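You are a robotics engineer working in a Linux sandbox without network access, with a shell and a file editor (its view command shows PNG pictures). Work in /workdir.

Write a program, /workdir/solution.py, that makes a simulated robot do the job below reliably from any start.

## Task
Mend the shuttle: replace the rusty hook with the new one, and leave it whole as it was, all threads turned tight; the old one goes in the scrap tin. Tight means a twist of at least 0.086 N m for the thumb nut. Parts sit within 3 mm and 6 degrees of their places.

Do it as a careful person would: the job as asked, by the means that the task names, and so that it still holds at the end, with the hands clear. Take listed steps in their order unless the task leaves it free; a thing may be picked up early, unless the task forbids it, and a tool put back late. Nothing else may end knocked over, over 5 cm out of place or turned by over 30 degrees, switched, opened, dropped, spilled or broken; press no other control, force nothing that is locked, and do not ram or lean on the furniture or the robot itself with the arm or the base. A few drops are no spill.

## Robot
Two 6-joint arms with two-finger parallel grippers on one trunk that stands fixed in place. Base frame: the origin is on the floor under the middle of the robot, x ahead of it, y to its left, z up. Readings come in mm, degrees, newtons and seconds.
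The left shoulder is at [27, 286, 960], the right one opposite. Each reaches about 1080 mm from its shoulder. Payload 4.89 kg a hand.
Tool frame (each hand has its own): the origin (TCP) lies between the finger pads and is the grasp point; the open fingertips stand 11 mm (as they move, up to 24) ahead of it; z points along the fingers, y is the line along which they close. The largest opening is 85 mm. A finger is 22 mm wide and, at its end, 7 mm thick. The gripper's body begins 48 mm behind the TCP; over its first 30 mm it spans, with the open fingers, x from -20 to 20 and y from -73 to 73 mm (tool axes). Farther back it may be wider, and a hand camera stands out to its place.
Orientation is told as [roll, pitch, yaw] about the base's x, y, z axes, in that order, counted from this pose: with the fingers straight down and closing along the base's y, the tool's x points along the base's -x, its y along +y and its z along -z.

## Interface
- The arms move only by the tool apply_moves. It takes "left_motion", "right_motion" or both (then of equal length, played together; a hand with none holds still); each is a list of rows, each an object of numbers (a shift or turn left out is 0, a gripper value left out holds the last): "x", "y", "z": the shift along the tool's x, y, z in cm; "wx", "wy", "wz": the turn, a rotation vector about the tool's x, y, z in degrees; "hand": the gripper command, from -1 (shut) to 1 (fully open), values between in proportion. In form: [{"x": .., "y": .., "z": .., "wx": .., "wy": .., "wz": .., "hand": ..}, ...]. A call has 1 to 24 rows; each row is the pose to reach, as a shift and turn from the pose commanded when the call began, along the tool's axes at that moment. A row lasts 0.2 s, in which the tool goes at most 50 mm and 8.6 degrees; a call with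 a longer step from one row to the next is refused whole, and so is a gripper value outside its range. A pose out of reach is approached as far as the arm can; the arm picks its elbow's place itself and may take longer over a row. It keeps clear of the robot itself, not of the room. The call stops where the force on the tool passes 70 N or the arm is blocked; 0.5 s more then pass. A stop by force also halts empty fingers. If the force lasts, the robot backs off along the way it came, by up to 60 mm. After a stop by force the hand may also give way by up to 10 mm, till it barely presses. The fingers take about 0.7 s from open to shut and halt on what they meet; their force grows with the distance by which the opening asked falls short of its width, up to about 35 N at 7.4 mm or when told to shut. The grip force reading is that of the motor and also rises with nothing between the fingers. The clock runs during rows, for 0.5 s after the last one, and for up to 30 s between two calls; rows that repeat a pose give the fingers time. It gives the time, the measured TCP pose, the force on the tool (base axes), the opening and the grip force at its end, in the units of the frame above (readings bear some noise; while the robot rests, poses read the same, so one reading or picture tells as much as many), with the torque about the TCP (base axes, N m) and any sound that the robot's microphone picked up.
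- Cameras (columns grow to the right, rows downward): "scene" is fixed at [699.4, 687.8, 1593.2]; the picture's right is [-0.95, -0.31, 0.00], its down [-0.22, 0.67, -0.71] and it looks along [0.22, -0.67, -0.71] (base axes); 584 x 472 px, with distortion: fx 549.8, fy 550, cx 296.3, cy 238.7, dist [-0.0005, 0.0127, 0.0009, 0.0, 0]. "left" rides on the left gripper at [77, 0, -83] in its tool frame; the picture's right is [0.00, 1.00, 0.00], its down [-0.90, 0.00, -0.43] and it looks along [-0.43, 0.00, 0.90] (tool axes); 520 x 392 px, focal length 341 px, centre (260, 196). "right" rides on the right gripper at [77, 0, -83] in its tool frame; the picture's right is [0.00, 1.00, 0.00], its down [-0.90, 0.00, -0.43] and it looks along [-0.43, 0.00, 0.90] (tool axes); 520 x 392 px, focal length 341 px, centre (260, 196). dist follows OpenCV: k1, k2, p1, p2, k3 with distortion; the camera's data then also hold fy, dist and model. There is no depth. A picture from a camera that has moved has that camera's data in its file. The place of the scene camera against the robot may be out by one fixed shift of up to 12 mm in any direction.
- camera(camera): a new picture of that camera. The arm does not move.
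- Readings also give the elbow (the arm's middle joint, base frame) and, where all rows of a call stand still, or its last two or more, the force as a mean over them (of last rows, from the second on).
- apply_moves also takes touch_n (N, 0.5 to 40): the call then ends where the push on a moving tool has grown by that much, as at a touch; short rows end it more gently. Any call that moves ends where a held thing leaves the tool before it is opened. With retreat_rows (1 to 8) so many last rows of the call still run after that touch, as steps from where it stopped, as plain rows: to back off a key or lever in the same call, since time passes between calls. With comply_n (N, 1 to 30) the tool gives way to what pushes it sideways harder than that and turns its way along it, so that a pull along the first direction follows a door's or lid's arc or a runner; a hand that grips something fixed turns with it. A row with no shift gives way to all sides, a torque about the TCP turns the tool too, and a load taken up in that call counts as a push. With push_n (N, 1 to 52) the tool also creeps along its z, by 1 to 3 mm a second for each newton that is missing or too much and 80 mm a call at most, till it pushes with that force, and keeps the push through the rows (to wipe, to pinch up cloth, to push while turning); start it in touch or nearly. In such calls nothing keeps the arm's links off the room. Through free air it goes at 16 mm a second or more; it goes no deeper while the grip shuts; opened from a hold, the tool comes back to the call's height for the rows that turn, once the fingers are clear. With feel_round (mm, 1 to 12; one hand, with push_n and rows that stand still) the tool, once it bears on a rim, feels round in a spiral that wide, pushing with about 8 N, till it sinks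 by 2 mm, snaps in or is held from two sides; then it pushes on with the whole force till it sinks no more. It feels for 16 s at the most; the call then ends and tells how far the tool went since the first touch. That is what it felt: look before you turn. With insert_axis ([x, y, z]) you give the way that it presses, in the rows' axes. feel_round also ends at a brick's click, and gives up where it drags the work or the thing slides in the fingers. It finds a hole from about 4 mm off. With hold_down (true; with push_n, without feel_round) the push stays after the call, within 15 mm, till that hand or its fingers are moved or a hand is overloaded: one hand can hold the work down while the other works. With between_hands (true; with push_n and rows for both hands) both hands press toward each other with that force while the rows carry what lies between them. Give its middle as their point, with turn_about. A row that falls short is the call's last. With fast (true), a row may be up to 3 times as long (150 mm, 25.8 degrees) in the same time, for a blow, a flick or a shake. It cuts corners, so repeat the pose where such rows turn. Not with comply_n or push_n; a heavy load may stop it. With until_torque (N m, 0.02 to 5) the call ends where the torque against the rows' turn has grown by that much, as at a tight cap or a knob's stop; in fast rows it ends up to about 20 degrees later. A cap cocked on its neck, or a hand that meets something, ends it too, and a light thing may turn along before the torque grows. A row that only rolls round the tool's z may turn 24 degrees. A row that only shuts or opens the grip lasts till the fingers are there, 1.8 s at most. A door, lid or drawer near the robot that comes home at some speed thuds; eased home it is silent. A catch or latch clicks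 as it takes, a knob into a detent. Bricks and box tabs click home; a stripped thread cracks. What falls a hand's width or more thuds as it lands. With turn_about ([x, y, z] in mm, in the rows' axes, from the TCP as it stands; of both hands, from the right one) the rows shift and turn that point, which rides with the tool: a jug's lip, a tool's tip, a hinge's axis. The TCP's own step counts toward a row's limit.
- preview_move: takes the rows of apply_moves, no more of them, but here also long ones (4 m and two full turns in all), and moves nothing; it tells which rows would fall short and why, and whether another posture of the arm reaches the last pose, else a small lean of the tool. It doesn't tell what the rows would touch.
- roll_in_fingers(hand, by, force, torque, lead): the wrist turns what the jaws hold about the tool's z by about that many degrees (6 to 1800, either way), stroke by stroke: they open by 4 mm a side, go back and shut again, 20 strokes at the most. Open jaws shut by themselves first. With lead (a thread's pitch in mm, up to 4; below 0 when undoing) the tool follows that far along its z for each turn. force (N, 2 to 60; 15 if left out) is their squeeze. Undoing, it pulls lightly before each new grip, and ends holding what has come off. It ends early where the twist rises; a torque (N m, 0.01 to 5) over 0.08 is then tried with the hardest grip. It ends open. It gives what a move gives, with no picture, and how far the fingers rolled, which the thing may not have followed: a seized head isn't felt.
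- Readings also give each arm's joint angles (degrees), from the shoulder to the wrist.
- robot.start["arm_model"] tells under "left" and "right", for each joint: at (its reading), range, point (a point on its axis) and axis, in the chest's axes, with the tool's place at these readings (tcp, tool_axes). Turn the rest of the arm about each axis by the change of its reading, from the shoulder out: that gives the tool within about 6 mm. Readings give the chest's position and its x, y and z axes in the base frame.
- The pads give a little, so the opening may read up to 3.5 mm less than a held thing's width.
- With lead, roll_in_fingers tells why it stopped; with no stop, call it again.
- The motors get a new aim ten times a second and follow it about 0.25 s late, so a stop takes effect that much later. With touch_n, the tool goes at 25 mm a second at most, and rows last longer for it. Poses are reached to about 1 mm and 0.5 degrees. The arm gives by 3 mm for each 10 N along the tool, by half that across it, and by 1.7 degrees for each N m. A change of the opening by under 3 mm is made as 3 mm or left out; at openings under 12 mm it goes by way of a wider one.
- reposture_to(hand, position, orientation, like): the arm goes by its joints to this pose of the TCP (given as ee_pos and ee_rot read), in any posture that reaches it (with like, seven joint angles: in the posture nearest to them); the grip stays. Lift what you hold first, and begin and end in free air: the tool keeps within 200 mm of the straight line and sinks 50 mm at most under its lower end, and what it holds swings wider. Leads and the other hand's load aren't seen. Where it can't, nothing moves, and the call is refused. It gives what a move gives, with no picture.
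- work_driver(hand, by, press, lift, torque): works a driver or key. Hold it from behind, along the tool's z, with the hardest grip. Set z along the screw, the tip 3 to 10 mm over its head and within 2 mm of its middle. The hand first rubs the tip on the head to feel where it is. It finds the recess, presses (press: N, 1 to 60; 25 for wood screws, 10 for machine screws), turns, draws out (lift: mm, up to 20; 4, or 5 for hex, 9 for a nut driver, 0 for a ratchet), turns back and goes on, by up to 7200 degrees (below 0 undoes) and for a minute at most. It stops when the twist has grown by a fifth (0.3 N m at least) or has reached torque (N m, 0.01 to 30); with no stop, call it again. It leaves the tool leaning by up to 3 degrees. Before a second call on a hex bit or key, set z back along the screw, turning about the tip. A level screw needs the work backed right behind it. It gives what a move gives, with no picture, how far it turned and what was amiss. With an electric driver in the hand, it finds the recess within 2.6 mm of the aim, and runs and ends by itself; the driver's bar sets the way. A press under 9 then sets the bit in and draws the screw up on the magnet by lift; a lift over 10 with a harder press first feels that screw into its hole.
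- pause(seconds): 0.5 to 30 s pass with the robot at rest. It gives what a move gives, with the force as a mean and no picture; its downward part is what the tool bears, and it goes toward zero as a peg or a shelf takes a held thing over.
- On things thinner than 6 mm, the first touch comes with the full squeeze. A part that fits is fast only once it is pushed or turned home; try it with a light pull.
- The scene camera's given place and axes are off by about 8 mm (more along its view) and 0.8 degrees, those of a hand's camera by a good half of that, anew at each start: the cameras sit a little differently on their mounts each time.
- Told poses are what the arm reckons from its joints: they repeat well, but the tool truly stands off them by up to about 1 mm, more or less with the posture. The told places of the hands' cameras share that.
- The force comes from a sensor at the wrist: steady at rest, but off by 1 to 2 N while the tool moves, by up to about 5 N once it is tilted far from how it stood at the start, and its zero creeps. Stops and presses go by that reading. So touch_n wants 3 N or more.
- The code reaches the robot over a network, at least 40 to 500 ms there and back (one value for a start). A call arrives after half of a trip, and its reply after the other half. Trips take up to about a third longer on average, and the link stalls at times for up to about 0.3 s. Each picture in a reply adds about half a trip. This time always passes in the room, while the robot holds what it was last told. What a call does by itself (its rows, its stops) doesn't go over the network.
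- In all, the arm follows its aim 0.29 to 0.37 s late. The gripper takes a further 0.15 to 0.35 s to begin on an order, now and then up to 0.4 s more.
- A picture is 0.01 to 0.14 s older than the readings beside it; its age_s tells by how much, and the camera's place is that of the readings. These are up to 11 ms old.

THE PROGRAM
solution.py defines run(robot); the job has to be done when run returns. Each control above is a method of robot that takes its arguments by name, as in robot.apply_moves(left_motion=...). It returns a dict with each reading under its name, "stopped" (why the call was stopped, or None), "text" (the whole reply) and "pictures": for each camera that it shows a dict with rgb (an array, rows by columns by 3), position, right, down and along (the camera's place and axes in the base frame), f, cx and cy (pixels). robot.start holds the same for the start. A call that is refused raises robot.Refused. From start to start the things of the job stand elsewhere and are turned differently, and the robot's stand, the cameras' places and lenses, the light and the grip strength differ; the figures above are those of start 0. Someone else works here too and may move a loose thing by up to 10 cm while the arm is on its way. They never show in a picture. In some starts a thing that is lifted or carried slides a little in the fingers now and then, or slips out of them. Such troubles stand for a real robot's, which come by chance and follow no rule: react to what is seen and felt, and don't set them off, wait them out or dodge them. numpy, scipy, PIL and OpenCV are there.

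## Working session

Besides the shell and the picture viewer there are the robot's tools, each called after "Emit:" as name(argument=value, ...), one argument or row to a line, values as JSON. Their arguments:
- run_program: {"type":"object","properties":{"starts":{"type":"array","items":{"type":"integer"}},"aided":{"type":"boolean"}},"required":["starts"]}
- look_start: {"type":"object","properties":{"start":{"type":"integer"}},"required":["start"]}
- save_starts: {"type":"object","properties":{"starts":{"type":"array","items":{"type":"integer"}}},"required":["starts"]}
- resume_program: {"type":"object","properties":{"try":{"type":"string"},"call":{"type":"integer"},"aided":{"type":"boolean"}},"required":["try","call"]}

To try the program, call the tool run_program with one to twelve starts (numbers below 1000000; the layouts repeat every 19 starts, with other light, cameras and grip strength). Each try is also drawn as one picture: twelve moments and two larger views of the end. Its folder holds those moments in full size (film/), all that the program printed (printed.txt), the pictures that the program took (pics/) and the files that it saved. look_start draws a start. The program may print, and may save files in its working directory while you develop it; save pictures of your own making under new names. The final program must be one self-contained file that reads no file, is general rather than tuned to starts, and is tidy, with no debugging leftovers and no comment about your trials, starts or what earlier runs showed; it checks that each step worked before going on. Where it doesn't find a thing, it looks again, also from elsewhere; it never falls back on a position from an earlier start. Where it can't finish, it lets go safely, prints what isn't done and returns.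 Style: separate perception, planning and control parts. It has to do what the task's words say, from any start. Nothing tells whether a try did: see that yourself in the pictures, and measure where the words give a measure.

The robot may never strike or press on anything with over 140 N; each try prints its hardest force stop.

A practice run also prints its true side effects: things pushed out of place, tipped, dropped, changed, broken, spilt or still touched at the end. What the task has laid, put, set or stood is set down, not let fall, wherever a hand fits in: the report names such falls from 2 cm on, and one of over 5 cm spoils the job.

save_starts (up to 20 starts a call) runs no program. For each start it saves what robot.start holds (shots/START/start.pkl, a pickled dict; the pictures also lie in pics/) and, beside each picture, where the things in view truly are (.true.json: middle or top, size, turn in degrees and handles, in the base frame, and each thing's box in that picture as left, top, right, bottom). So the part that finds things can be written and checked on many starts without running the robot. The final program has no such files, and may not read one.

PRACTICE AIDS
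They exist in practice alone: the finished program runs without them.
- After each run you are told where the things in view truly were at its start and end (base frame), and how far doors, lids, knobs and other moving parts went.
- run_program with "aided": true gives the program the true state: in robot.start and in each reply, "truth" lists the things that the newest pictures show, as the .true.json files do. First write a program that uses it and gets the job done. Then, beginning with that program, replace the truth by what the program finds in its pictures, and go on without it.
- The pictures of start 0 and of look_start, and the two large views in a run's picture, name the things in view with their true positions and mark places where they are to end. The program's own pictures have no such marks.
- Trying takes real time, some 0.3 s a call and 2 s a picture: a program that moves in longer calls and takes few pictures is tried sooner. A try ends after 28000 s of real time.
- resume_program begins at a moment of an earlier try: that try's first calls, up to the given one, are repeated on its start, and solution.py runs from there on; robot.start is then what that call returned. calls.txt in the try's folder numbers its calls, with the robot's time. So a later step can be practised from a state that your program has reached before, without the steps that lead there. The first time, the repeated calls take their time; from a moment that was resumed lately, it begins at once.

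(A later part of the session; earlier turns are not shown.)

```bash
cd /workdir; cat src/d_bench.py src/e_planning.py
```

```text
SEEN, SURE = 0.42, 0.62  # the scores from which a thing counts as seen, and from which no better fit is sought
TABLE_GUESS = 740.0     # a bench's usual height, where the search for the true one begins
FIXED = 0.01            # the spread of what a fit may not change


@dataclass(eq=False)
class Part:
    """A loose thing and what is known of it."""

    name: str
    kind: Kind
    seat: Pose = None       # its place in the machine's frame
    proud: float = 0.0      # how far over its seat it rests till it is fastened
    fastening: str = None   # "thread" or "snap"
    berth: float = 0.0      # its place along the row in which the parts are laid out
    pose: Pose = None       # in the base frame; None while it is held or lost
    last: Pose = None       # where it was last known to be
    seated: bool = False


class Bench:
    """What the pictures have shown of the table and the things on it."""

    def __init__(self):
        self.machine = Pose()
        self.worker = None      # the arm that works on the shuttle
        self.tall = []          # prisms round tall things
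        self.unfit = []         # places where a part couldn't be set down
        self.cover = Part("cover", cover_kind(), Pose((0, 0, 110)), 1, "snap", -210)
        self.case = Part("bobbin case", case_kind(), Pose((0, 0, 116.5)), 2, "snap", 170)
        self.bobbin = Part("bobbin", bobbin_kind(), Pose((0, 0, 115)), berth=125)
        self.nuts = [Part(f"{name} thumb nut", nut_kind(), Pose((0, y, 113)), 5, "thread", berth)
                     for name, y, berth in (("inner", -38, 85), ("outer", 38, 45))]
        self.ring = Part("race ring", ring_kind(), Pose((0, 0, 103)), berth=-90)
        self.old_hook = Part("rusty hook", hook_kind("rust"), Pose((0, 0, 101.5)), berth=-5)
        self.new_hook = Part("new hook", hook_kind("steel"), Pose((0, 0, 101.5)), berth=-5)
        self.tin = Part("scrap tin", tin_kind())
        self.keepers = [self.cover, self.case, self.bobbin, *self.nuts, self.ring]
        self.parts = [*self.keepers, self.old_hook, self.new_hook, self.tin]

    @property
    def level(self):
        return self.machine.p[2]

    def things(self, without=None):
        """(shape, pose) of everything whose place is known."""
        loose = [(part.kind.shape, part.pose) for part in self.parts if part.pose and part is not without]
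        return [(MACHINE, self.machine), (RACE, self.machine), *loose]

    def terrain(self, without=None):
        solids = [envelope(pose(solid.corners)) for shape, pose in self.things(without) for solid in shape.solids]
        return Terrain(self.level, solids + self.tall)

    def shuttle(self):
        """The race with the parts that sit in it, in the machine's frame."""
        back = self.machine.inverse()
        return Group([(RACE, Pose())] + [(part.kind.shape, back * part.pose) for part in self.parts if part.seated])

    def move_machine(self, pose):
        for part in self.parts:
            if part.seated:
                part.pose = part.last = pose * self.machine.inverse() * part.pose
        self.machine = pose

    def place(self, part, pose):
        part.pose, part.last, part.seated = pose, pose or part.last, False
        if pose and part.seat:
            off = (self.machine * part.seat).inverse() * pose
            part.seated = bool(np.hypot(*off.p[:2]) < 3 and -2 < off.p[2] < part.proud + 2.5 and off.tilt < 6)


def find_machine(view):
    """The machine's rough pose from a picture taken high over the table, or None."""
    middle, spread = view.on_level(view.centre[None], TABLE_GUESS)[0], (10, 10, 5, FIXED, FIXED, 3)
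    shifts, by_colour, sightings = grid(span(400, 8), span(450, 8), (0,)), [], []
    for yaw in np.arange(-88, 272, 8):
        pose = Pose(middle, turn(z=yaw))
        fit = sample(view.like("blue"), view.project(pose(MACHINE.spots["blue"]) + shifts[:, None])).sum(1)
        by_colour.append((fit.max(), pose.shifted(shifts[np.argmax(fit)])))
    for half in (by_colour[:23], by_colour[23:]):       # its blue plate looks the same either way round
        best = [pose for _, pose in sorted(half, key=lambda entry: -entry[0])[:3]]
        pose = best_fit(view, MACHINE, [pose.turned(yaw) for pose in best for yaw in span(4, 1)], [], 40, spread).pose
        sight = pose((0, -100, 110)) - view.camera.p
        heights = [pose.shifted(sight * z / sight[2]) for z in span(40, 8)]
        sightings.append(best_fit(view, MACHINE, heights, [], 12, spread))
    sighting = max(sightings, key=lambda s: s.evidence)
    return sighting.pose if sighting.score > 0.3 else None


def track_machine(views, bench, height_spread=FIXED):
    """The machine's pose from close pictures of the shuttle, or None."""
    shuttle, others = bench.shuttle(), [(MACHINE, bench.machine)]
    spread = (4, 4, height_spread, FIXED, FIXED, 2)
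    for reach, twist in ((9, 2), (30, 8)):
        guesses = [bench.machine.turned(yaw) for yaw in span(twist, 1)]
        pose = best_fit(views[0], shuttle, guesses, others, reach, spread).pose
        pose = refine([(view, shuttle, [(MACHINE, pose)]) for view in views], pose, spread)
        if rate(views, shuttle, pose, [(MACHINE, pose)]).edges > 0.35:
            return pose
    return None


def find_tall_things(views, bench):
    """Prisms round the placards, which hide the table's wood from every side."""
    xs, ys = np.arange(300, 1400, 4), np.arange(-700, 800, 4)
    cells = grid(xs, ys, (bench.level,))
    wood, paper = np.zeros((2, len(cells)))
    for view in views:
        shown = view.shows(cells, [(MACHINE, bench.machine)])
        for seen, material in ((wood, "wood"), (paper, "paper")):
            seen[shown] = np.maximum(seen[shown], sample(view.like(material), view.project(cells[shown])))
    mask = ((paper > 0.5) & (wood < 0.5)).reshape(len(xs), len(ys)).astype(np.uint8)
    mask = cv2.morphologyEx(mask, cv2.MORPH_CLOSE, np.ones((3, 3)))
    mask = cv2.morphologyEx(mask, cv2.MORPH_OPEN, np.ones((5, 5)))
    count, labels = cv2.connectedComponents(mask)
    blobs = [cells[labels.ravel() == label] for label in range(1, count)]
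    return [envelope(blob + 270 * UP) for blob in blobs if len(blob) > 250]


def shows_yaw(kind, pose):
    return bool(kind.symmetry) or 10 < pose.tilt < 170


def level_spread(kind, pose):
    return 4, 4, FIXED, FIXED, FIXED, 6 if shows_yaw(kind, pose) else FIXED


def sight_in_seat(views, bench, part):
    """How well the pictures show the part in its seat, fastened or not."""
    shape, others, turning = part.kind.shape, bench.things(part), part.kind.symmetry
    seat = Pose(bench.machine(part.seat.p), turn(z=part.last.yaw))
    shifts = grid(span(0.6, 0.3), span(0.6, 0.3), np.arange(0, part.proud + 0.1, 0.5))
    guesses = [seat.turned(yaw) for yaw in span(turning / 2, 3)]
    rough = max((rate(views, shape, pose, others, shifts, soft=True) for pose in guesses), key=lambda s: s.score)
    spread = (0.1, 0.1, 0.1, FIXED, FIXED, 3 if turning else FIXED)
    sighting = rate(views, shape, refine([(view, shape, others) for view in views], rough.pose, spread), others)
    return replace(sighting, shown=2 * sighting.shown)      # a seat hides much of what sits in it


def confirm(view, bench, part, reach=8.0):
    """The part's exact pose if it is about where it was thought to be, else None."""
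    if part.seated:
        sighting = sight_in_seat([view], bench, part)
    else:
        kind, pose = part.kind, part.pose
        guesses = [pose.turned(yaw) for yaw in sorted(span(12 * shows_yaw(kind, pose), 3), key=abs)]
        sighting = best_fit(view, kind.shape, guesses, bench.things(part), reach, level_spread(kind, pose))
    return sighting.pose if sighting.score > SEEN else None


def resting_poses(kind, place, yaw):
    """For each face on which a part can lie at that place, its poses at all yaws round that one."""
    for R in {face.R.tobytes(): face.R for face in kind.faces}.values():
        pose = Pose(place + UP * kind.under(R), R)
        turns = span(kind.symmetry / 2, 6) if abs(R[2, 2]) > 0.5 else span(90 if kind.reversible else 180, 10)
        yield [pose.turned(yaw + more) for more in sorted(turns, key=abs)]


def support_under(view, pixel, kind, terrain):
    """The place on which a part stands if its middle shows at that pixel."""
    heights = np.arange(terrain.level + 135, terrain.level - 1, -1.0)
    middles = np.vstack([view.on_level(pixel[None], z + kind.height / 2) for z in heights])
    ground = terrain.height(middles)
    first = np.argmax(ground >= heights - 1)
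    return np.r_[middles[first, :2], ground[first]]


def leads(view, bench, part):
    """Where one picture may show a part: its best level fits to the patches of its colour, best first."""
    kind, terrain, others = part.kind, bench.terrain(part), bench.things(part)
    taken = [other.pose.p for other in bench.parts if other.pose and other not in (part, bench.tin)]
    size = kind.width / view.mm_per_pixel(view.on_level(view.centre[None], bench.level)[0])
    sightings = []
    for pixel in view.patches(kind.shape.spots, size, 6):
        for guesses in resting_poses(kind, support_under(view, pixel, kind, terrain), part.last.yaw):
            spread = level_spread(kind, guesses[0])
            sightings.append(best_fit(view, kind.shape, guesses, others, 0.3 * kind.width + 6, spread))
    sightings = [s for s in sightings if s.score > 0.1 and all(np.linalg.norm(s.pose.p - p) > 7 for p in taken)]
    return sorted(sightings, key=lambda s: -s.score)


def tilted_fits(views, shape, pose, others, reach):
    """The best rough sightings among all tilts of a pose and shifts within reach."""
    tilts = grid(span(60, 15), span(60, 15), (0,))
    turns = Rotation.from_rotvec(tilts[np.linalg.norm(tilts, axis=1) < 62], degrees=True).as_matrix()
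    shifts = grid(*[span(reach, reach / 5)] * 3)
    sightings = [rate(views, shape, Pose(pose.p, R @ pose.R), others, shifts, soft=True) for R in turns]
    return sorted(sightings, key=lambda s: -s.score)[:3]


def locate(views, found, bench, part):
    """The best sighting of a part, however it lies, in close pictures from different sides.
    Found holds each picture's leads: they give a line of sight, and the others the distance."""
    kind, shape, others = part.kind, part.kind.shape, bench.things(part)
    sights = [(view, shape, others) for view in views]

    def polish(pose, spread, axes):
        return rate(views, shape, refine(sights, pose, spread, axes, (6, 4, 2.5, 1.5, 1.5)), others)

    def free(rough):
        return polish(rough.pose, (3, 3, 3, 8, 8, 8 if kind.symmetry else FIXED), rough.pose.R)

    starts = [rate(views, shape, lead.pose, others, span(40, 0.7)[:, None] * unit(lead.pose.p - view.camera.p), True)
              for view, sightings in zip(views, found) for lead in sightings[:4]]
    starts.sort(key=lambda s: -s.score)
    askew = [free(start) for start in starts[:5]]
    level = [polish(lead.pose, level_spread(kind, lead.pose), np.eye(3)) for some in found for lead in some[:3]]
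    if part.seat:
        level.append(sight_in_seat(views, bench, part))
    if max((s.score for s in askew + level), default=0) < SURE:
        for start in distinct(starts)[:4]:
            askew += map(free, tilted_fits(views, shape, start.pose, others, 0.2 * kind.width + 3))
    favoured = [(1.1 * s.score, s) for s in level] + [(s.score, s) for s in askew]
    return max(favoured, key=lambda entry: entry[0], default=(0, None))[1]


def distinct(sightings):
    """The sightings without those that repeat an earlier one."""
    kept = []
    for sighting in sightings:
        if all(sighting.pose.gap(s.pose)[0] > 6 or sighting.pose.R[:, 2] @ s.pose.R[:, 2] < 0.9 for s in kept):
            kept.append(sighting)
    return kept


def measure_hold(view, bench, part, hold):
    """Where a part sits between the fingers, in the tool frame; None if it isn't seen.

    One picture can't tell how far along its line of sight a small part is, so a
    small offset is taken to lie across that line and a large one to be a slide down."""
    shape, others, tool = part.kind.shape, bench.things(part), view.tool
    across = unit(np.cross(hold.p - CAMERA_MOUNT.p, (0, -1, 0)))
    slides = np.arange(2, part.kind.faces[0].depth, 0.5)
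    shifts = np.vstack([np.arange(-2.4, 1.3, 0.3)[:, None] * across @ tool.R.T, -slides[:, None] * UP])
    guesses = [tool * hold * Pose(R=turn(z=yaw)) for yaw in (span(24, 2) if part.kind.symmetry else (0,))]
    rough = max((rate([view], shape, guess, others, shifts, soft=True) for guess in guesses), key=lambda s: s.score)
    spread = (0.15, 0.5, 0.15, FIXED, FIXED, 4 if part.kind.symmetry else FIXED)
    pose = refine([(view, shape, others)], rough.pose, spread, tool.R)
    return tool.inverse() * pose if rate([view], shape, pose, others).score > SEEN else None

# =============================================================================
# Planning
# =============================================================================
DOWN = np.diag([-1.0, 1.0, -1.0])   # the tool's axes with the fingers straight down
SIDES = {"right": -1, "left": 1}
FULL_STRETCH = 808.0                # from an arm's second joint to its wrist
WORK_YAW = 90.0                     # against the machine: a finger on either side of its free arm
ROW = -153.0                        # the parts are laid out along this x of the machine's frame
OVERHEAD = 175.0                    # the tool's height over the table at which it clears the machine
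LEANS = (0, -8, 8, -15, 15, -22, 22, -30, 30, -38, 38, -46, 46, -54, 54)
STEEPEST = 58.0                     # the fingers' greatest slant


# ---- the arms ---------------------------------------------------------------
def stance(p, yaw, lean=0.0):
    """A tool pose; a lean below 0 points the fingers away from the hand's camera."""
    return Pose(p, turn(y=lean, z=yaw) @ DOWN)


@dataclass
class Posture:
    stretch: float          # from the arm's second joint to its wrist
    heading: float          # the way the arm points
    angles: np.ndarray      # the tool's roll, pitch and yaw, with the yaw taken as the wrist gets there
    joints: np.ndarray      # where the three joints of the wrist are

    @property
    def feasible(self):
        return self.stretch < FULL_STRETCH and abs(self.angles[2] - self.heading) < 155


def posture(side, tool):
    """How an arm stands for a tool pose."""
    sign, fingers = SIDES[side], tool.R[:, 2]
    shoulder, wrist = np.array([60, 420 * sign, 960]), tool.p - 242 * fingers
    x, y, _ = wrist - shoulder
    heading = np.arctan2(y, x) + sign * np.arcsin(min(134 / np.hypot(x, y), 1))
    ahead = np.array([np.cos(heading), np.sin(heading), 0])
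    inward = sign * np.array([ahead[1], -ahead[0], 0])
    link = unit((fingers @ ahead) * UP - fingers[2] * ahead)
    joints = wrist - np.cumsum([0 * link, 100 * link, 134 * inward], 0)
    R = tool.R @ DOWN
    roll, pitch, yaw, heading = np.degrees([np.arctan2(R[2, 1], R[2, 2]), -np.arcsin(R[2, 0]),
                                            np.arctan2(R[1, 0], R[0, 0]), heading])
    return Posture(np.linalg.norm(joints[2] - shoulder), heading,
                   np.array([roll, pitch, heading + wrap(yaw - heading)]), joints)


def wrist_overlap(terrain, postures):
    """How far the wrist has to rise for its housings to be over everything."""
    return terrain.overlap(np.vstack([posture.joints for posture in postures]), 55.0) + 65


def accessible(terrain, side, tool):
    """Whether the arm can come down to the pose from over the machine."""
    low, high = posture(side, tool), posture(side, tool.shifted(UP * max(terrain.level + OVERHEAD - tool.p[2], 0)))
    return low.feasible and high.feasible and wrist_overlap(terrain, [low]) < 0


def within_reach(side, tool):
    """The pose, with the fingers pointed outward as far as it takes to reach high over it."""
    outward = turn(z=posture(side, tool).heading)
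    leaned = (Pose(tool.p, outward @ turn(y=-lean) @ outward.T @ tool.R) for lean in range(0, 21, 4))
    return next((pose for pose in leaned if posture(side, pose.shifted(UP * OVERHEAD)).feasible), tool)


def between(side, start, goal, mm, degrees):
    """Poses on the straight way to the goal, in steps of at most that size."""
    first, last = posture(side, start).angles, posture(side, goal).angles
    count = int(np.ceil(max(np.linalg.norm(goal.p - start.p) / mm, np.abs(last - first).sum() / degrees, 1)))
    return [Pose(start.p + share * (goal.p - start.p), turn(*first + share * (last - first)) @ DOWN)
            for share in np.arange(1, count + 1) / count]


@functools.lru_cache
def hand_points(opening):
    """Points on the hand, in the tool frame."""
    fingers = [solid.surface(step) for solid, step in zip(finger_shape(opening).solids, (5, 8, 12) * 2)]
    return np.vstack(fingers + [solid.surface(16) for solid in HAND_BODY])


def blocked_by(terrain, tool, width, opening, margin):
    """How far the hand has to rise to open and shut on a part without meeting anything."""
    return max(terrain.overlap(tool(hand_points(opening)), margin),
               terrain.overlap(tool(hand_points(width)), 1.0)) + 0.7


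# ---- grasps -----------------------------------------------------------------
@dataclass
class Grasp:
    part: Part
    side: str
    tool: Pose      # where the part is taken
    hold: Pose      # the part in the tool frame
    width: float
    opening: float
    target: object = None   # where it can be brought from there: in_row, in_tin or in_seat

    @property
    def points(self):
        """Points on the hand and its load, in the tool frame."""
        return np.vstack([hand_points(self.width), self.hold(self.part.kind.points)])


def tool_on(kind, face, yaw, lean):
    """The tool's pose in a part's frame that sets the pads' lower ends round its side."""
    slope, half = np.radians(abs(lean)) + 1e-6, face.depth / 2
    ahead = np.array([-1.0 if lean > 0 else 1.0, 0, 0])
    behind = (min(half / np.tan(slope), 22 / np.cos(slope) - half * np.tan(slope)) - half * np.tan(slope)) / 2
    lowest = UP * (kind.under(face.R) - face.depth) - behind * ahead
    tip = stance(lowest + 11 * (np.cos(slope) * ahead + np.sin(slope) * UP), 0, lean)
    return Pose(R=face.R.T @ turn(z=yaw)) * tip * Pose((0, 0, -fingertip(face.width)))


def grasp_options(bench, part, side_now):
    """(cost, grasp) for all ways to set the fingers round a part, whatever stands beside it."""
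    kind = part.kind
    sides, leans = ([bench.worker], [0]) if part.seated else (SIDES, LEANS)
    for pose, face in itertools.product(kind.alike(part.pose), kind.faces):
        if Pose(R=pose.R @ face.R.T).tilt > 50:
            continue
        for yaw, lean in itertools.product(face.flats, leans):
            tool = pose * tool_on(kind, face, yaw, lean)
            hold, slant = tool.inverse() * pose, 180 - tool.tilt
            attitude = slant < STEEPEST and next(attitudes(kind, hold, face.width), None)
            if not attitude:
                continue
            astray = abs(wrap(tool.yaw - bench.machine.yaw - WORK_YAW + 5))
            cost = max(slant, abs(lean)) / 3 + astray / 20 + attitude.cost
            for side, gap in itertools.product(sides, (13, 7)):
                yield (cost + 3 * (side != bench.worker) + 2 * (side != side_now) + 6 * (gap < 10),
                       Grasp(part, side, tool, hold, face.width, face.width + gap))


def plan_grasp(bench, part, target, side_now):
    """The best way to take a part so that it can be brought to the target or,
    failing that, into the row; None if there is none."""
    terrain, best, least = bench.terrain(part), None, np.inf
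    for cost, grasp in sorted(grasp_options(bench, part, side_now), key=lambda option: option[0]):
        if cost >= least:
            break
        if not accessible(terrain, grasp.side, grasp.tool):
            continue
        rise = max(blocked_by(terrain, grasp.tool, grasp.width, grasp.opening, 3.0), 0)
        if rise > 0.4 * part.kind.faces[0].depth:
            continue
        tool = grasp.tool.shifted(UP * rise)
        grasp = replace(grasp, tool=tool, hold=tool.inverse() * grasp.tool * grasp.hold)
        cost += 3 * rise + 8 * (blocked_by(terrain, tool, grasp.width, grasp.opening, 8.0) > 0.5)
        for detour, goal in ((0, target), (30, in_row)):
            landing = cost + detour < least and goal(bench, grasp)
            if landing and cost + detour + landing.cost < least and plan_carry(bench, grasp, tool, landing.tool):
                best, least = replace(grasp, target=goal), cost + detour + landing.cost
    return best


# ---- landings ---------------------------------------------------------------
@dataclass
class Landing:
    tool: Pose      # where the part is let go
    pose: Pose      # how it lies then
    cost: float = 0.0

    def moved(self, pose):
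        return Landing(pose * self.tool, pose * self.pose, self.cost)


def attitudes(kind, hold, width):
    """The ways to leave a held part on a level place at the origin, best first.  It may be let go
    a little tipped, to settle by itself.  One that can't be stood upright is laid on its side."""
    hand = hand_points(width)
    for rank, face in enumerate(kind.faces):
        for tip in sorted(span(face.basin, 10), key=abs):
            for held in kind.alike(hold):
                R = face.R @ held.R.T @ turn(y=tip)
                if R[2, 2] > -np.cos(np.radians(STEEPEST)):
                    continue
                under = kind.under(R @ held.R)
                drop = max(0.5 - under - ((hand - held.p) @ R[2]).min(), 0)
                if drop < 5:
                    tool = Pose(UP * (under + drop) - R @ held.p, R)
                    yield Landing(tool, Pose(UP * kind.under(face.R), face.R), 100 * rank + abs(tip) / 2 + 3 * drop)


def first_landing(bench, grasp, places, room):
    """The landing at the first of the places that will do, or None."""
    kind, terrain, machine = grasp.part.kind, bench.terrain(grasp.part), bench.machine
    for attitude in attitudes(kind, grasp.hold, grasp.width):
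        squared = kind.symmetry or attitude.pose.tilt > 1
        start = machine.yaw if squared else machine.yaw - attitude.tool.yaw
        turned = [attitude.moved(Pose(R=turn(z=start + yaw))) for yaw in span(180, 15)[1:]]
        turned.sort(key=lambda landing: abs(wrap(landing.tool.yaw - machine.yaw - WORK_YAW)))
        square = [landing for landing in turned if abs(wrap(landing.pose.yaw - machine.yaw, 180)) < 1]
        for landings in (square, turned) if squared else (turned,):
            for place, landing in itertools.product(places, landings):
                landing = landing.moved(Pose(place))
                if (accessible(terrain, grasp.side, landing.tool)
                        and terrain.overlap(landing.pose(kind.points), room) < 0.5
                        and blocked_by(terrain, landing.tool, grasp.width, grasp.width + 13, 6.0) < 3):
                    return landing
    return None


def in_row(bench, grasp):
    """The landing at a free place beside the machine, near the part's own berth."""
    places = grid((ROW, ROW - 35), np.arange(-340, 200, 10), (0,))
    places = places[np.argsort(np.abs(places - (ROW, grasp.part.berth, 0)) @ (6, 1, 0))]
    places = [place for place in bench.machine(places) if all(np.linalg.norm(place - p) > 45 for p in bench.unfit)]
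    return first_landing(bench, grasp, places, 14.0)


def in_tin(bench, grasp):
    places = grid(span(10, 10), span(20, 10), (TIN_FLOOR - bench.tin.kind.height / 2,))
    places = places[np.argsort(np.hypot(places[:, 0], places[:, 1]))]
    return first_landing(bench, grasp, bench.tin.pose(places), 5.0)


def in_seat(bench, grasp):
    """The landing that rests a held part on its seat, if the hold allows it."""
    part = grasp.part
    pose = (bench.machine * part.seat).shifted(UP * part.proud)
    astray = wrap((pose * grasp.hold.inverse()).yaw - bench.machine.yaw - WORK_YAW)
    if part.kind.symmetry:
        pose, astray = pose.turned(wrap(astray, 180) - astray), wrap(astray, 180)
    else:
        pose, astray = pose.turned(-astray), 0
    tool = pose * grasp.hold.inverse()
    fits = tool.tilt > 176 and abs(astray) < 40 and grasp.side == bench.worker and posture(grasp.side, tool).feasible
    return Landing(tool, pose) if fits else None


# ---- routes -----------------------------------------------------------------
def ways(bench, side, start, goal):
    """Ways from start to goal, as tool poses at the table's height: the straight one, and those
    by way of the row or the free arm's end.  These do their turning away from both ends."""
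    back = bench.machine.inverse()
    gates = [(ROW, np.clip(back(pose.p)[1], -330, 115), 0) for pose in (start, goal)] + [(ROW, 115, 0), (0, 115, 0)]
    start, goal = (pose.shifted(UP * (bench.level - pose.p[2])) for pose in (start, goal))
    firsts, seconds = ([within_reach(side, Pose(gate, end.R)) for gate in bench.machine(gates)] for end in (start, goal))
    yield [start, goal]
    for first, second in itertools.product(firsts, seconds):
        yield [start] + [b for a, b in ((start, first), (first, second)) if np.greater(a.gap(b), (15, 25)).any()
                         and np.greater(b.gap(goal), (15, 25)).any()] + [goal]


def route_along(terrain, side, way, points, clearance, floor):
    """Tool poses along a way that carry the points over everything, and no
    lower over the table than the floor; None if the arm can't reach them."""
    route = []
    for a, b in zip(way, way[1:]):
        poses = [a, *between(side, a, b, 14, 8)]
        swept = np.vstack([pose(points) for pose in poses])
        height = max(terrain.overlap(swept, 9.0) + clearance, terrain.level + floor - swept[:, 2].min(),
                     wrist_overlap(terrain, [posture(side, pose) for pose in poses]))
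        if height > OVERHEAD + 60 or not all(posture(side, pose.shifted(UP * height)).feasible for pose in poses[1:]):
            return None
        route += [a.shifted(UP * height), b.shifted(UP * height)]
    return route


def plan_travel(bench, side, start, goal, points):
    """The route of an empty hand, which keeps high over the table, or None."""
    terrain = bench.terrain()
    routes = (route_along(terrain, side, way, points, 20, 145) for way in sorted(ways(bench, side, start, goal), key=len))
    return next(filter(None, routes), None)


def plan_carry(bench, grasp, start, goal):
    """The route of a loaded hand, or None.  It keeps low, and away from
    the machine's gaps, out of which nothing can be picked."""
    terrain, back = bench.terrain(grasp.part), bench.machine.inverse()
    clearance = max(10, 0.8 * grasp.part.kind.faces[0].depth)

    def cost(poses):
        path = np.vstack([np.linspace(a.p, b.p, 1 + int(np.hypot(*(a.p - b.p)[:2]) / 3))
                          for a, b in zip(poses, poses[1:])])
        ground = terrain.height(path)
        over = ((back(path)[:, :2] > (-75, -325)) & (back(path)[:, :2] < (215, 62))).all(1)
        fall = np.clip(path[:, 2] - ground - 70, 0, None)
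        return 6 * len(poses) + (1 + 3 * over + 20 * (over & (ground < bench.level + 50)) + fall / 15).sum()

    best, least = None, np.inf
    for way in sorted(ways(bench, grasp.side, start, goal), key=cost):
        route = cost(way) < 0.9 * least and route_along(terrain, grasp.side, way, grasp.points, clearance, 28)
        if route and cost(route) < least:
            best, least = route, cost(route)
    return best


def viewpoints(bench, side_now, point, distance):
    """(side, tool pose) from which a hand's camera sees a point from several sides."""
    terrain, things = bench.terrain(), Group(bench.things())
    for yaw in (90, 0, -90, 45, 135, -45):
        for side, lean in itertools.product(sorted(SIDES, key=lambda s: s != side_now), (0, -15, -30, -45)):
            tool = stance(point, bench.machine.yaw + yaw, lean) * Pose((0, 0, -distance))
            tool = tool.shifted(UP * max(terrain.overlap(tool(hand_points(85)), 12.0) + 15, 0))
            if (tool.p[2] < point[2] + distance + 110 and accessible(terrain, side, tool)
                    and not things.hides(point[None] + 3 * UP, tool(CAMERA_MOUNT.p))[0]):
                yield side, tool
                break
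```

```bash
cd /workdir; cat src/f_control.py
```

```text
# =============================================================================
# Control
# =============================================================================
BRISK, STEADY, GENTLE, FEELING = 200.0, 100.0, 25.0, 10.0   # speeds in mm a second
HOVER = 35.0                # how far over a grasp the hand stops to look
TIGHT = 0.086               # N m
RUN_DOWN = 1400.0           # the least turn that brings a nut down its stud
REST = {side: stance((500, 380 * sign, 1090), 0) for side, sign in SIDES.items()}
LOOKOUTS = [("left", stance((620, 250, 1080), 0)), ("left", stance((700, 150, 1080), 0, -15)),
            ("right", stance((600, -120, 1080), 0)), ("right", stance((640, -300, 1080), 0)),
            ("right", stance((700, 0, 1080), 0, -15)), ("left", stance((560, 400, 1080), 0))]


class Mishap(Exception):
    """A step went wrong, but can be tried again."""


class Failure(Exception):
    """The job can't be finished."""


class Link:
    """The robot, its last readings and what it has heard."""

    def __init__(self, robot):
        self.robot, self.reply, self.heard = robot, robot.start, ""

    def call(self, control, **arguments):
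        """Use a control; gives why it stopped early, or an empty text."""
        self.reply = getattr(self.robot, control)(**arguments)
        self.heard += "".join(line for line in self.reply["text"].splitlines() if line.startswith("heard"))
        return self.reply["stopped"] or ""


class Arm:
    """One arm with its gripper and camera."""

    def __init__(self, link, side):
        self.link, self.side, self.mount = link, side, CAMERA_MOUNT

    def reading(self, name):
        return self.link.reply[f"{self.side}_{name}"]

    @property
    def tool(self):
        return Pose(self.reading("ee_pos"), turn(*self.reading("ee_rot")) @ DOWN)

    @property
    def width(self):
        return self.reading("width")

    def play(self, rows, **options):
        return self.link.call("apply_moves", **{f"{self.side}_motion": rows}, **options)

    def move(self, goal, speed, **options):
        """Go straight to a tool pose; gives why the arm stopped early, if it did."""
        while True:
            back, rows = self.tool.inverse(), []
            poses = between(self.side, self.tool, goal, 0.2 * speed, np.clip(0.05 * speed, 2, 8))
            for pose in poses[:22]:
                step = back * pose
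                values = np.r_[step.p / 10, Rotation.from_matrix(step.R).as_rotvec(degrees=True)]
                rows.append(dict(zip(("x", "y", "z", "wx", "wy", "wz"), values.tolist())))
            stopped = self.play(rows + rows[-1:], **options)
            if stopped or np.greater(self.tool.gap(pose), (8, 5)).any():
                return stopped or "it fell short"
            if len(poses) <= 22:
                return ""

    def rise(self, height, speed=STEADY / 2, **options):
        """Go straight up; tells whether that worked.  After a push the
        arm's aim lies deeper than the tool, so it may take more than one go."""
        goal = self.tool.shifted(UP * height)
        for _ in range(3):
            if self.tool.p[2] > goal.p[2] - 1 or self.move(goal, speed, **options).startswith("stopped"):
                break
        return self.tool.p[2] > goal.p[2] - 3

    def grip(self, opening):
        self.play([{"hand": min(opening / 42.5 - 1, 1.0)}])

    def push(self, force, rows=10, **options):
        return self.play([{}] * rows, push_n=force, **options)

    def roll(self, **options):
        """Roll what the fingers hold till that stops by itself; gives why it did, and how far it went."""
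        stopped, angle = "", 0.0
        for _ in range(6):
            stopped = self.link.call("roll_in_fingers", hand=self.side, force=20, **options)
            angle += sum(map(float, re.findall(r"fingers rolled: (-?[\d.]+)", self.link.reply["text"])))
            if stopped:
                break
        return stopped, angle

    def picture(self):
        return self.link.robot.camera(camera=self.side)["pictures"][self.side]

    def look(self):
        return View(self.picture(), self.tool, self.width, self.mount)

    def calibrate(self):
        pictures = []
        for opening in (20, 50, 85):
            self.grip(opening)
            pictures.append((self.picture(), self.width))
        self.mount = calibrate_mount(pictures)


class Handler:
    """Finds parts and moves them about, with one arm at a time."""

    def __init__(self, robot):
        self.link, self.bench = Link(robot), Bench()
        self.arms = {side: Arm(self.link, side) for side in SIDES}
        self.arm = self.arms["right"]
        self.held = None                    # the grasp of the part in the fingers
        self.shuttle_touched = False        # since it was last looked at

    # ---- the empty hand -----------------------------------------------------
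    def travel(self, side, goal, opening):
        """Bring an empty hand over everything to a pose, feeling its way down."""
        if side != self.arm.side:
            self.travel(self.arm.side, REST[self.arm.side], 85)
            self.arm = self.arms[side]
        arm = self.arm
        offset = arm.tool.p - goal.p
        if np.hypot(*offset[:2]) > 12 or arm.tool.gap(goal)[1] > 25:
            points = np.vstack([hand_points(round(arm.width)), hand_points(opening)])
            stops = [goal] if plan_travel(self.bench, side, arm.tool, goal, points) else [REST[side], goal]
            for stop in stops:
                self.cross_over(stop, points)
        elif offset[2] < 0:
            arm.rise(-offset[2])
        if abs(arm.width - opening) > 2.5:
            arm.grip(opening)
        if np.greater(arm.tool.gap(goal), 1.5).any() and arm.move(goal, GENTLE, touch_n=6):
            arm.rise(10)
            raise Mishap("the hand met something on its way down")

    def cross_over(self, goal, points):
        arm = self.arm
        route = plan_travel(self.bench, arm.side, arm.tool, goal, points)
        if not route:
            raise Mishap("the hand has no way to go")
        arm.rise(route[0].p[2] - arm.tool.p[2], STEADY)
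        for pose in route[1:]:
            pose = pose.shifted(UP * max(goal.p[2] - pose.p[2], 0))
            if np.greater(arm.tool.gap(pose), 1.5).any() and arm.move(pose, BRISK).startswith("stopped"):
                raise Mishap("the hand met something on its way")

    def look_from(self, side, tool, opening=85):
        self.travel(side, tool, opening)
        return self.arm.look()

    # ---- looking ------------------------------------------------------------
    def survey(self):
        """Find the machine, the tall things, the tin and the new hook."""
        bench, views = self.bench, []
        for arm in self.arms.values():
            arm.calibrate()
        for part in (*bench.keepers, bench.old_hook):
            bench.place(part, part.seat)
        pose = None
        for side, tool in LOOKOUTS:
            if side != self.arm.side:
                self.arm.move(REST[self.arm.side], BRISK)
                self.arm = self.arms[side]
            self.arm.move(tool, BRISK)
            views.append(self.arm.look())
            pose = find_machine(views[-1]) if len(views) >= 3 else None
            if pose:
                break
        if not pose:
            raise Failure("the sewing machine isn't to be seen")
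        bench.move_machine(pose)
        bench.worker = min(SIDES, key=lambda side: posture(side, self.over_shuttle()).stretch + 60 * SIDES[side])
        bench.tall = find_tall_things(views, bench)
        self.look_at_shuttle(height_spread=5)
        for part in (bench.tin, bench.new_hook):
            part.last = bench.machine.shifted(bench.machine.R @ (0, 200, 0))
            sightings = [lead for view in views for lead in leads(view, bench, part) if lead.score > SEEN]
            sighting = max(sightings, key=lambda s: s.evidence, default=None)
            if sighting:
                bench.place(part, sighting.pose)
            else:
                self.search(part)

    def over_shuttle(self, yaw=WORK_YAW):
        return stance(self.bench.machine((0, 0, 162)), self.bench.machine.yaw + yaw)

    def look_at_shuttle(self, yaws=(WORK_YAW,), height_spread=FIXED):
        """Measure where the machine stands, for it slides when pushed; gives the pictures."""
        bench = self.bench
        known = bench.machine
        for lookout in (None, *LOOKOUTS[2:5]):
            guess = find_machine(self.look_from(*lookout)) if lookout else known
            if not guess:
                continue
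            bench.move_machine(guess.shifted(UP * (bench.level - guess.p[2])))
            views = [self.look_from(bench.worker, self.over_shuttle(yaw), 70) for yaw in yaws]
            pose = track_machine(views, bench, height_spread)
            bench.move_machine(pose or known)
            if pose:
                self.shuttle_touched = False
                return views
        raise Failure("the shuttle isn't to be seen")

    def inspect(self, part, place):
        """Look at a place from nearby, from two or three sides; tells whether that found the part."""
        bench, views, found = self.bench, [], []
        for viewpoint in itertools.islice(viewpoints(bench, self.arm.side, place, 80), 3):
            views.append(self.look_from(*viewpoint))
            found.append(leads(views[-1], bench, part))
            sighting = len(views) > 1 and locate(views, found, bench, part)
            if sighting and sighting.score > (SURE if len(views) == 2 else SEEN):
                bench.place(part, sighting.pose)
                return True
        return False

    def search(self, part):
        """Look for a part where it was last, then from farther off, and check from nearby what seems to be it."""
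        bench = self.bench
        last = np.r_[part.last.p[:2], bench.terrain(part).height(part.last.p[None], 12.0) + part.kind.height / 2]
        if self.inspect(part, last):
            return
        tried = []
        for viewpoint in itertools.chain(itertools.islice(viewpoints(bench, self.arm.side, last, 240), 3), LOOKOUTS):
            for lead in leads(self.look_from(*viewpoint), bench, part)[:2]:
                if lead.score > 0.25 and all(np.linalg.norm(lead.pose.p - place) > 25 for place in tried):
                    if self.inspect(part, lead.pose.p):
                        return
                    tried.append(lead.pose.p)
        raise Failure(f"the {part.name} isn't to be seen")

    # ---- taking -------------------------------------------------------------
    def approach(self, part, target):
        """Come over a part, as it lies now, ready to take it; gives the grasp."""
        bench, looked = self.bench, False
        for _ in range(8):
            for thing in bench.parts:
                if not thing.pose:
                    self.search(thing)
                    looked = False
            if self.shuttle_touched and (target is in_seat or not part.seated):
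                self.look_at_shuttle()
            grasp = plan_grasp(bench, part, target, self.arm.side)
            if not grasp:
                raise Failure(f"no hand can get at the {part.name}")
            hover = grasp.tool.shifted(UP * HOVER)
            if looked and grasp.side == self.arm.side and np.less(self.arm.tool.gap(hover), (10, 15)).all():
                self.travel(grasp.side, hover, grasp.opening)
                return grasp
            view, looked = self.look_from(grasp.side, hover, grasp.opening), True
            if part.seated:
                machine = track_machine([view], bench)
                if machine:
                    bench.move_machine(machine)
                else:
                    view, = self.look_at_shuttle()
            bench.place(part, confirm(view, bench, part))
        raise Mishap("it doesn't stay where it was seen")

    def take(self, grasp):
        arm, part = self.arm, grasp.part
        self.shuttle_touched |= part.seated
        arm.move(grasp.tool, 0.8 * GENTLE, touch_n=5)
        if arm.tool.gap(grasp.tool)[0] > 3:
            self.bench.place(part, None)
            raise Mishap("the fingers met something")
        place = (arm.tool.inverse() * grasp.tool)(grasp.hold.p)
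        if part.seated and part.fastening == "thread":
            if "come off" not in arm.roll(by=-1800, lead=-0.8)[0]:
                raise Mishap("it hasn't come off its thread")
        else:
            arm.grip(0)
        self.held = replace(grasp, hold=Pose(place * (1, 0, 1), grasp.hold.R))
        self.bench.place(part, None)
        self.check_grip()

    def check_grip(self):
        self.held.part.last = self.arm.tool * self.held.hold
        if not -2.5 < self.arm.width - self.held.width < 3.5:
            self.held = None
            self.link.call("pause", seconds=1.5)
            raise Mishap("it isn't between the fingers")

    # ---- the loaded hand ----------------------------------------------------
    def aim(self, target):
        landing = target(self.bench, self.held)
        if not landing:
            raise Mishap("it can't be put down from this hold")
        return landing

    def carry(self, target):
        """Bring the load over its landing, and see how it sits in the fingers by then."""
        arm, held = self.arm, self.held
        route = plan_carry(self.bench, held, arm.tool, self.aim(target).tool)
        if not route:
            raise Mishap("it can't be brought there")
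        self.lift(route[0].p[2])
        for pose in route[1:]:
            if np.greater(arm.tool.gap(pose), 1.5).any():
                stopped = arm.move(pose, STEADY)
                self.check_grip()
                if stopped:
                    raise Mishap("the hand met something on its way")
        view = arm.look()
        hold = measure_hold(view, self.bench, held.part, held.hold)
        held.hold = hold or held.hold
        return view, hold is not None

    def lift(self, z):
        """Draw the load straight up; if it catches, give way to the side."""
        arm, pull = self.arm, 40 if self.held.part.fastening == "snap" else 15
        for options in ({"touch_n": pull}, {"touch_n": 30, "comply_n": 3}):
            risen = arm.rise(z - arm.tool.p[2], 0.8 * GENTLE, **options)
            self.check_grip()
            if risen:
                return
        raise Mishap("it is stuck")

    def let_go(self, pose):
        self.arm.grip(self.held.width + 12)
        self.bench.place(self.held.part, pose)
        self.held = None

    def set_down(self, target):
        """Stand the load in the row or in the tin."""
        arm, bench, part = self.arm, self.bench, self.held.part
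        view, _ = self.carry(target)
        if target is in_tin:
            bench.place(bench.tin, confirm(view, bench, bench.tin, reach=20))
            if not bench.tin.pose:
                raise Mishap("the tin isn't where it was")
        landing = self.aim(target)
        if np.hypot(*(landing.tool.p - arm.tool.p)[:2]) > 4 or arm.tool.gap(landing.tool)[1] > 8:
            self.carry(target)
            landing = self.aim(target)
        z = landing.tool.p[2]
        touched = arm.move(landing.tool.shifted(-6 * UP), FEELING, touch_n=4)
        self.check_grip()
        if arm.tool.p[2] > z + 3:
            arm.push(8, insert_axis=(-arm.tool.R[2]).tolist())
        if not touched or arm.tool.p[2] > z + 6:
            bench.unfit.append(landing.pose.p)
            raise Mishap("the place isn't free")
        self.let_go(landing.pose)
        arm.rise(HOVER)
        bench.place(part, confirm(arm.look(), bench, part, reach=12))
        if not part.pose:
            raise Mishap("it doesn't stand where it was put")

    def transfer(self, part, target, put):
        """Take a part and put it in its next place, mending whatever goes wrong on the way.
        Where no one hold serves for both, the part is stood in the row and taken anew."""
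        for _ in range(10):
            try:
                if self.held:
                    self.set_down(in_row)
                    if target is in_row:
                        return
                self.take(self.approach(part, target))
                if self.held.target is target:
                    return put(target)
            except Mishap as mishap:
                print(f"{part.name}: {mishap}")
                if not self.held and self.arm.width > 5:
                    self.arm.grip(self.arm.width + 8)
        raise Failure(f"the {part.name} couldn't be put in its place")


class Mender(Handler):
    """Takes the shuttle apart and builds it up again."""

    def fit(self, target):
        """Put the load in its seat and fasten it."""
        arm, bench, part = self.arm, self.bench, self.held.part
        for _ in range(2):
            if not self.carry(target)[1]:
                raise Mishap("it sits askew in the fingers")
            landing = self.aim(target)
            entry = bench.terrain().overlap(landing.pose(part.kind.points), 2.0)
            arm.move(landing.tool.shifted(UP * (entry + 2.5)), GENTLE, touch_n=5)
            self.check_grip()
            self.shuttle_touched, self.link.heard = True, ""
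            if self.sink(landing.tool):
                break
        else:
            raise Mishap("it doesn't go into its seat")
        resting = landing.pose
        if part.fastening == "thread":
            self.screw_on()
        else:
            self.let_go(resting)
        if part.fastening == "snap":
            self.press_home(part)
        bench.place(part, resting.shifted(-UP * part.proud))
        view, = self.look_at_shuttle()
        bench.place(part, confirm(view, bench, part))
        if not part.seated:
            raise Mishap("it isn't in its seat")

    def sink(self, tool):
        """Push the load down to that tool pose, feeling round for the way in if it stands on a rim."""
        arm = self.arm
        snug = 1.2 if self.held.part.fastening == "thread" else 2.2

        def settle():
            for _ in range(5):
                before = arm.tool.p[2]
                arm.push(5, rows=14, comply_n=2)
                self.check_grip()
                if before - arm.tool.p[2] < 1 or arm.tool.p[2] < tool.p[2] + 0.7:
                    break
            return arm.tool.p[2] - tool.p[2]

        gap = settle()
        if gap < snug:
            return gap > -3.5
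        held = "held from two sides" in arm.push(8, rows=2, feel_round=3)
        self.check_grip()
        return held and settle() < 3.2

    def screw_on(self):
        """Run the held nut down its stud and turn it tight."""
        self.held, rolled = None, 0.0
        for _ in range(3):
            stopped, angle = self.arm.roll(by=1800, lead=0.8, torque=0.12)
            rolled += angle
            if "twist" not in stopped:
                break
            if self.turn_tight() > 1.6 * TIGHT and rolled > RUN_DOWN:
                return
        raise Mishap("it doesn't turn tight")

    def turn_tight(self):
        """Turn the nut between the open fingers with the hardest grip; gives the greatest twist."""
        arm = self.arm
        opening = arm.width
        arm.move(stance(arm.tool.p, self.bench.machine.yaw + WORK_YAW), BRISK)
        arm.grip(0)
        zero, greatest = arm.reading("wrist_torque")[2], 0.0
        for _ in range(22):
            arm.play([{"wz": 4.0}])
            greatest = max(greatest, arm.reading("wrist_torque")[2] - zero)
            if greatest > 2 * TIGHT:
                break
        arm.grip(opening + 2)
        return greatest

    def press_home(self, part):
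        """Press on a part's top with shut fingers till it is heard to snap in."""
        arm = self.arm
        top = stance(part.pose.p + UP * (part.kind.height / 2 + fingertip(0)), self.bench.machine.yaw + WORK_YAW)
        arm.move(top.shifted(12 * UP), STEADY / 2)
        arm.grip(0)
        arm.move(top.shifted(-5 * UP), FEELING, touch_n=4)
        for force in (14, 21, 28, 34, 40):
            if "snap" not in self.link.heard:
                arm.push(force, rows=8)
        arm.grip(12)
        arm.rise(12)
        if "snap" not in self.link.heard:
            raise Mishap("it doesn't snap in")

    def steps(self):
        """The job, as (what is to be done, the call that does it)."""
        bench = self.bench

        def move(part, target, put):
            return functools.partial(self.transfer, part, target, put)

        yield "look over the table", self.survey
        for part in bench.keepers:
            yield f"take off the {part.name}", move(part, in_row, self.set_down)
            if part is bench.cover:
                yield "measure the open shuttle", lambda: self.look_at_shuttle((0, WORK_YAW), height_spread=2)
        yield "put the rusty hook in the tin", move(bench.old_hook, in_tin, self.set_down)
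        yield "look at the new hook", lambda: self.search(bench.new_hook)
        for part in (bench.new_hook, *reversed(bench.keepers)):
            yield f"fit the {part.name}", move(part, in_seat, self.fit)

    def stand_clear(self):
        """Set down whatever is still held, and take the hand away."""
        for _ in range(3):
            with contextlib.suppress(Mishap):
                if self.held:
                    self.set_down(in_row)
        if self.held:
            self.arm.move(self.arm.tool.shifted(-200 * UP), FEELING, touch_n=4)
            self.let_go(None)
        with contextlib.suppress(Mishap):
            self.travel(self.arm.side, REST[self.arm.side], 85)


def run(robot):
    mender = Mender(robot)
    steps = list(mender.steps())
    try:
        while steps:
            steps[0][1]()
            steps.pop(0)
        print("The shuttle is mended, and the rusty hook is in the tin.")
    except (Mishap, Failure, robot.Refused) as trouble:
        print(f"Stopped: {trouble}. Not done: {', '.join(name for name, _ in steps)}.")
    mender.stand_clear()
```

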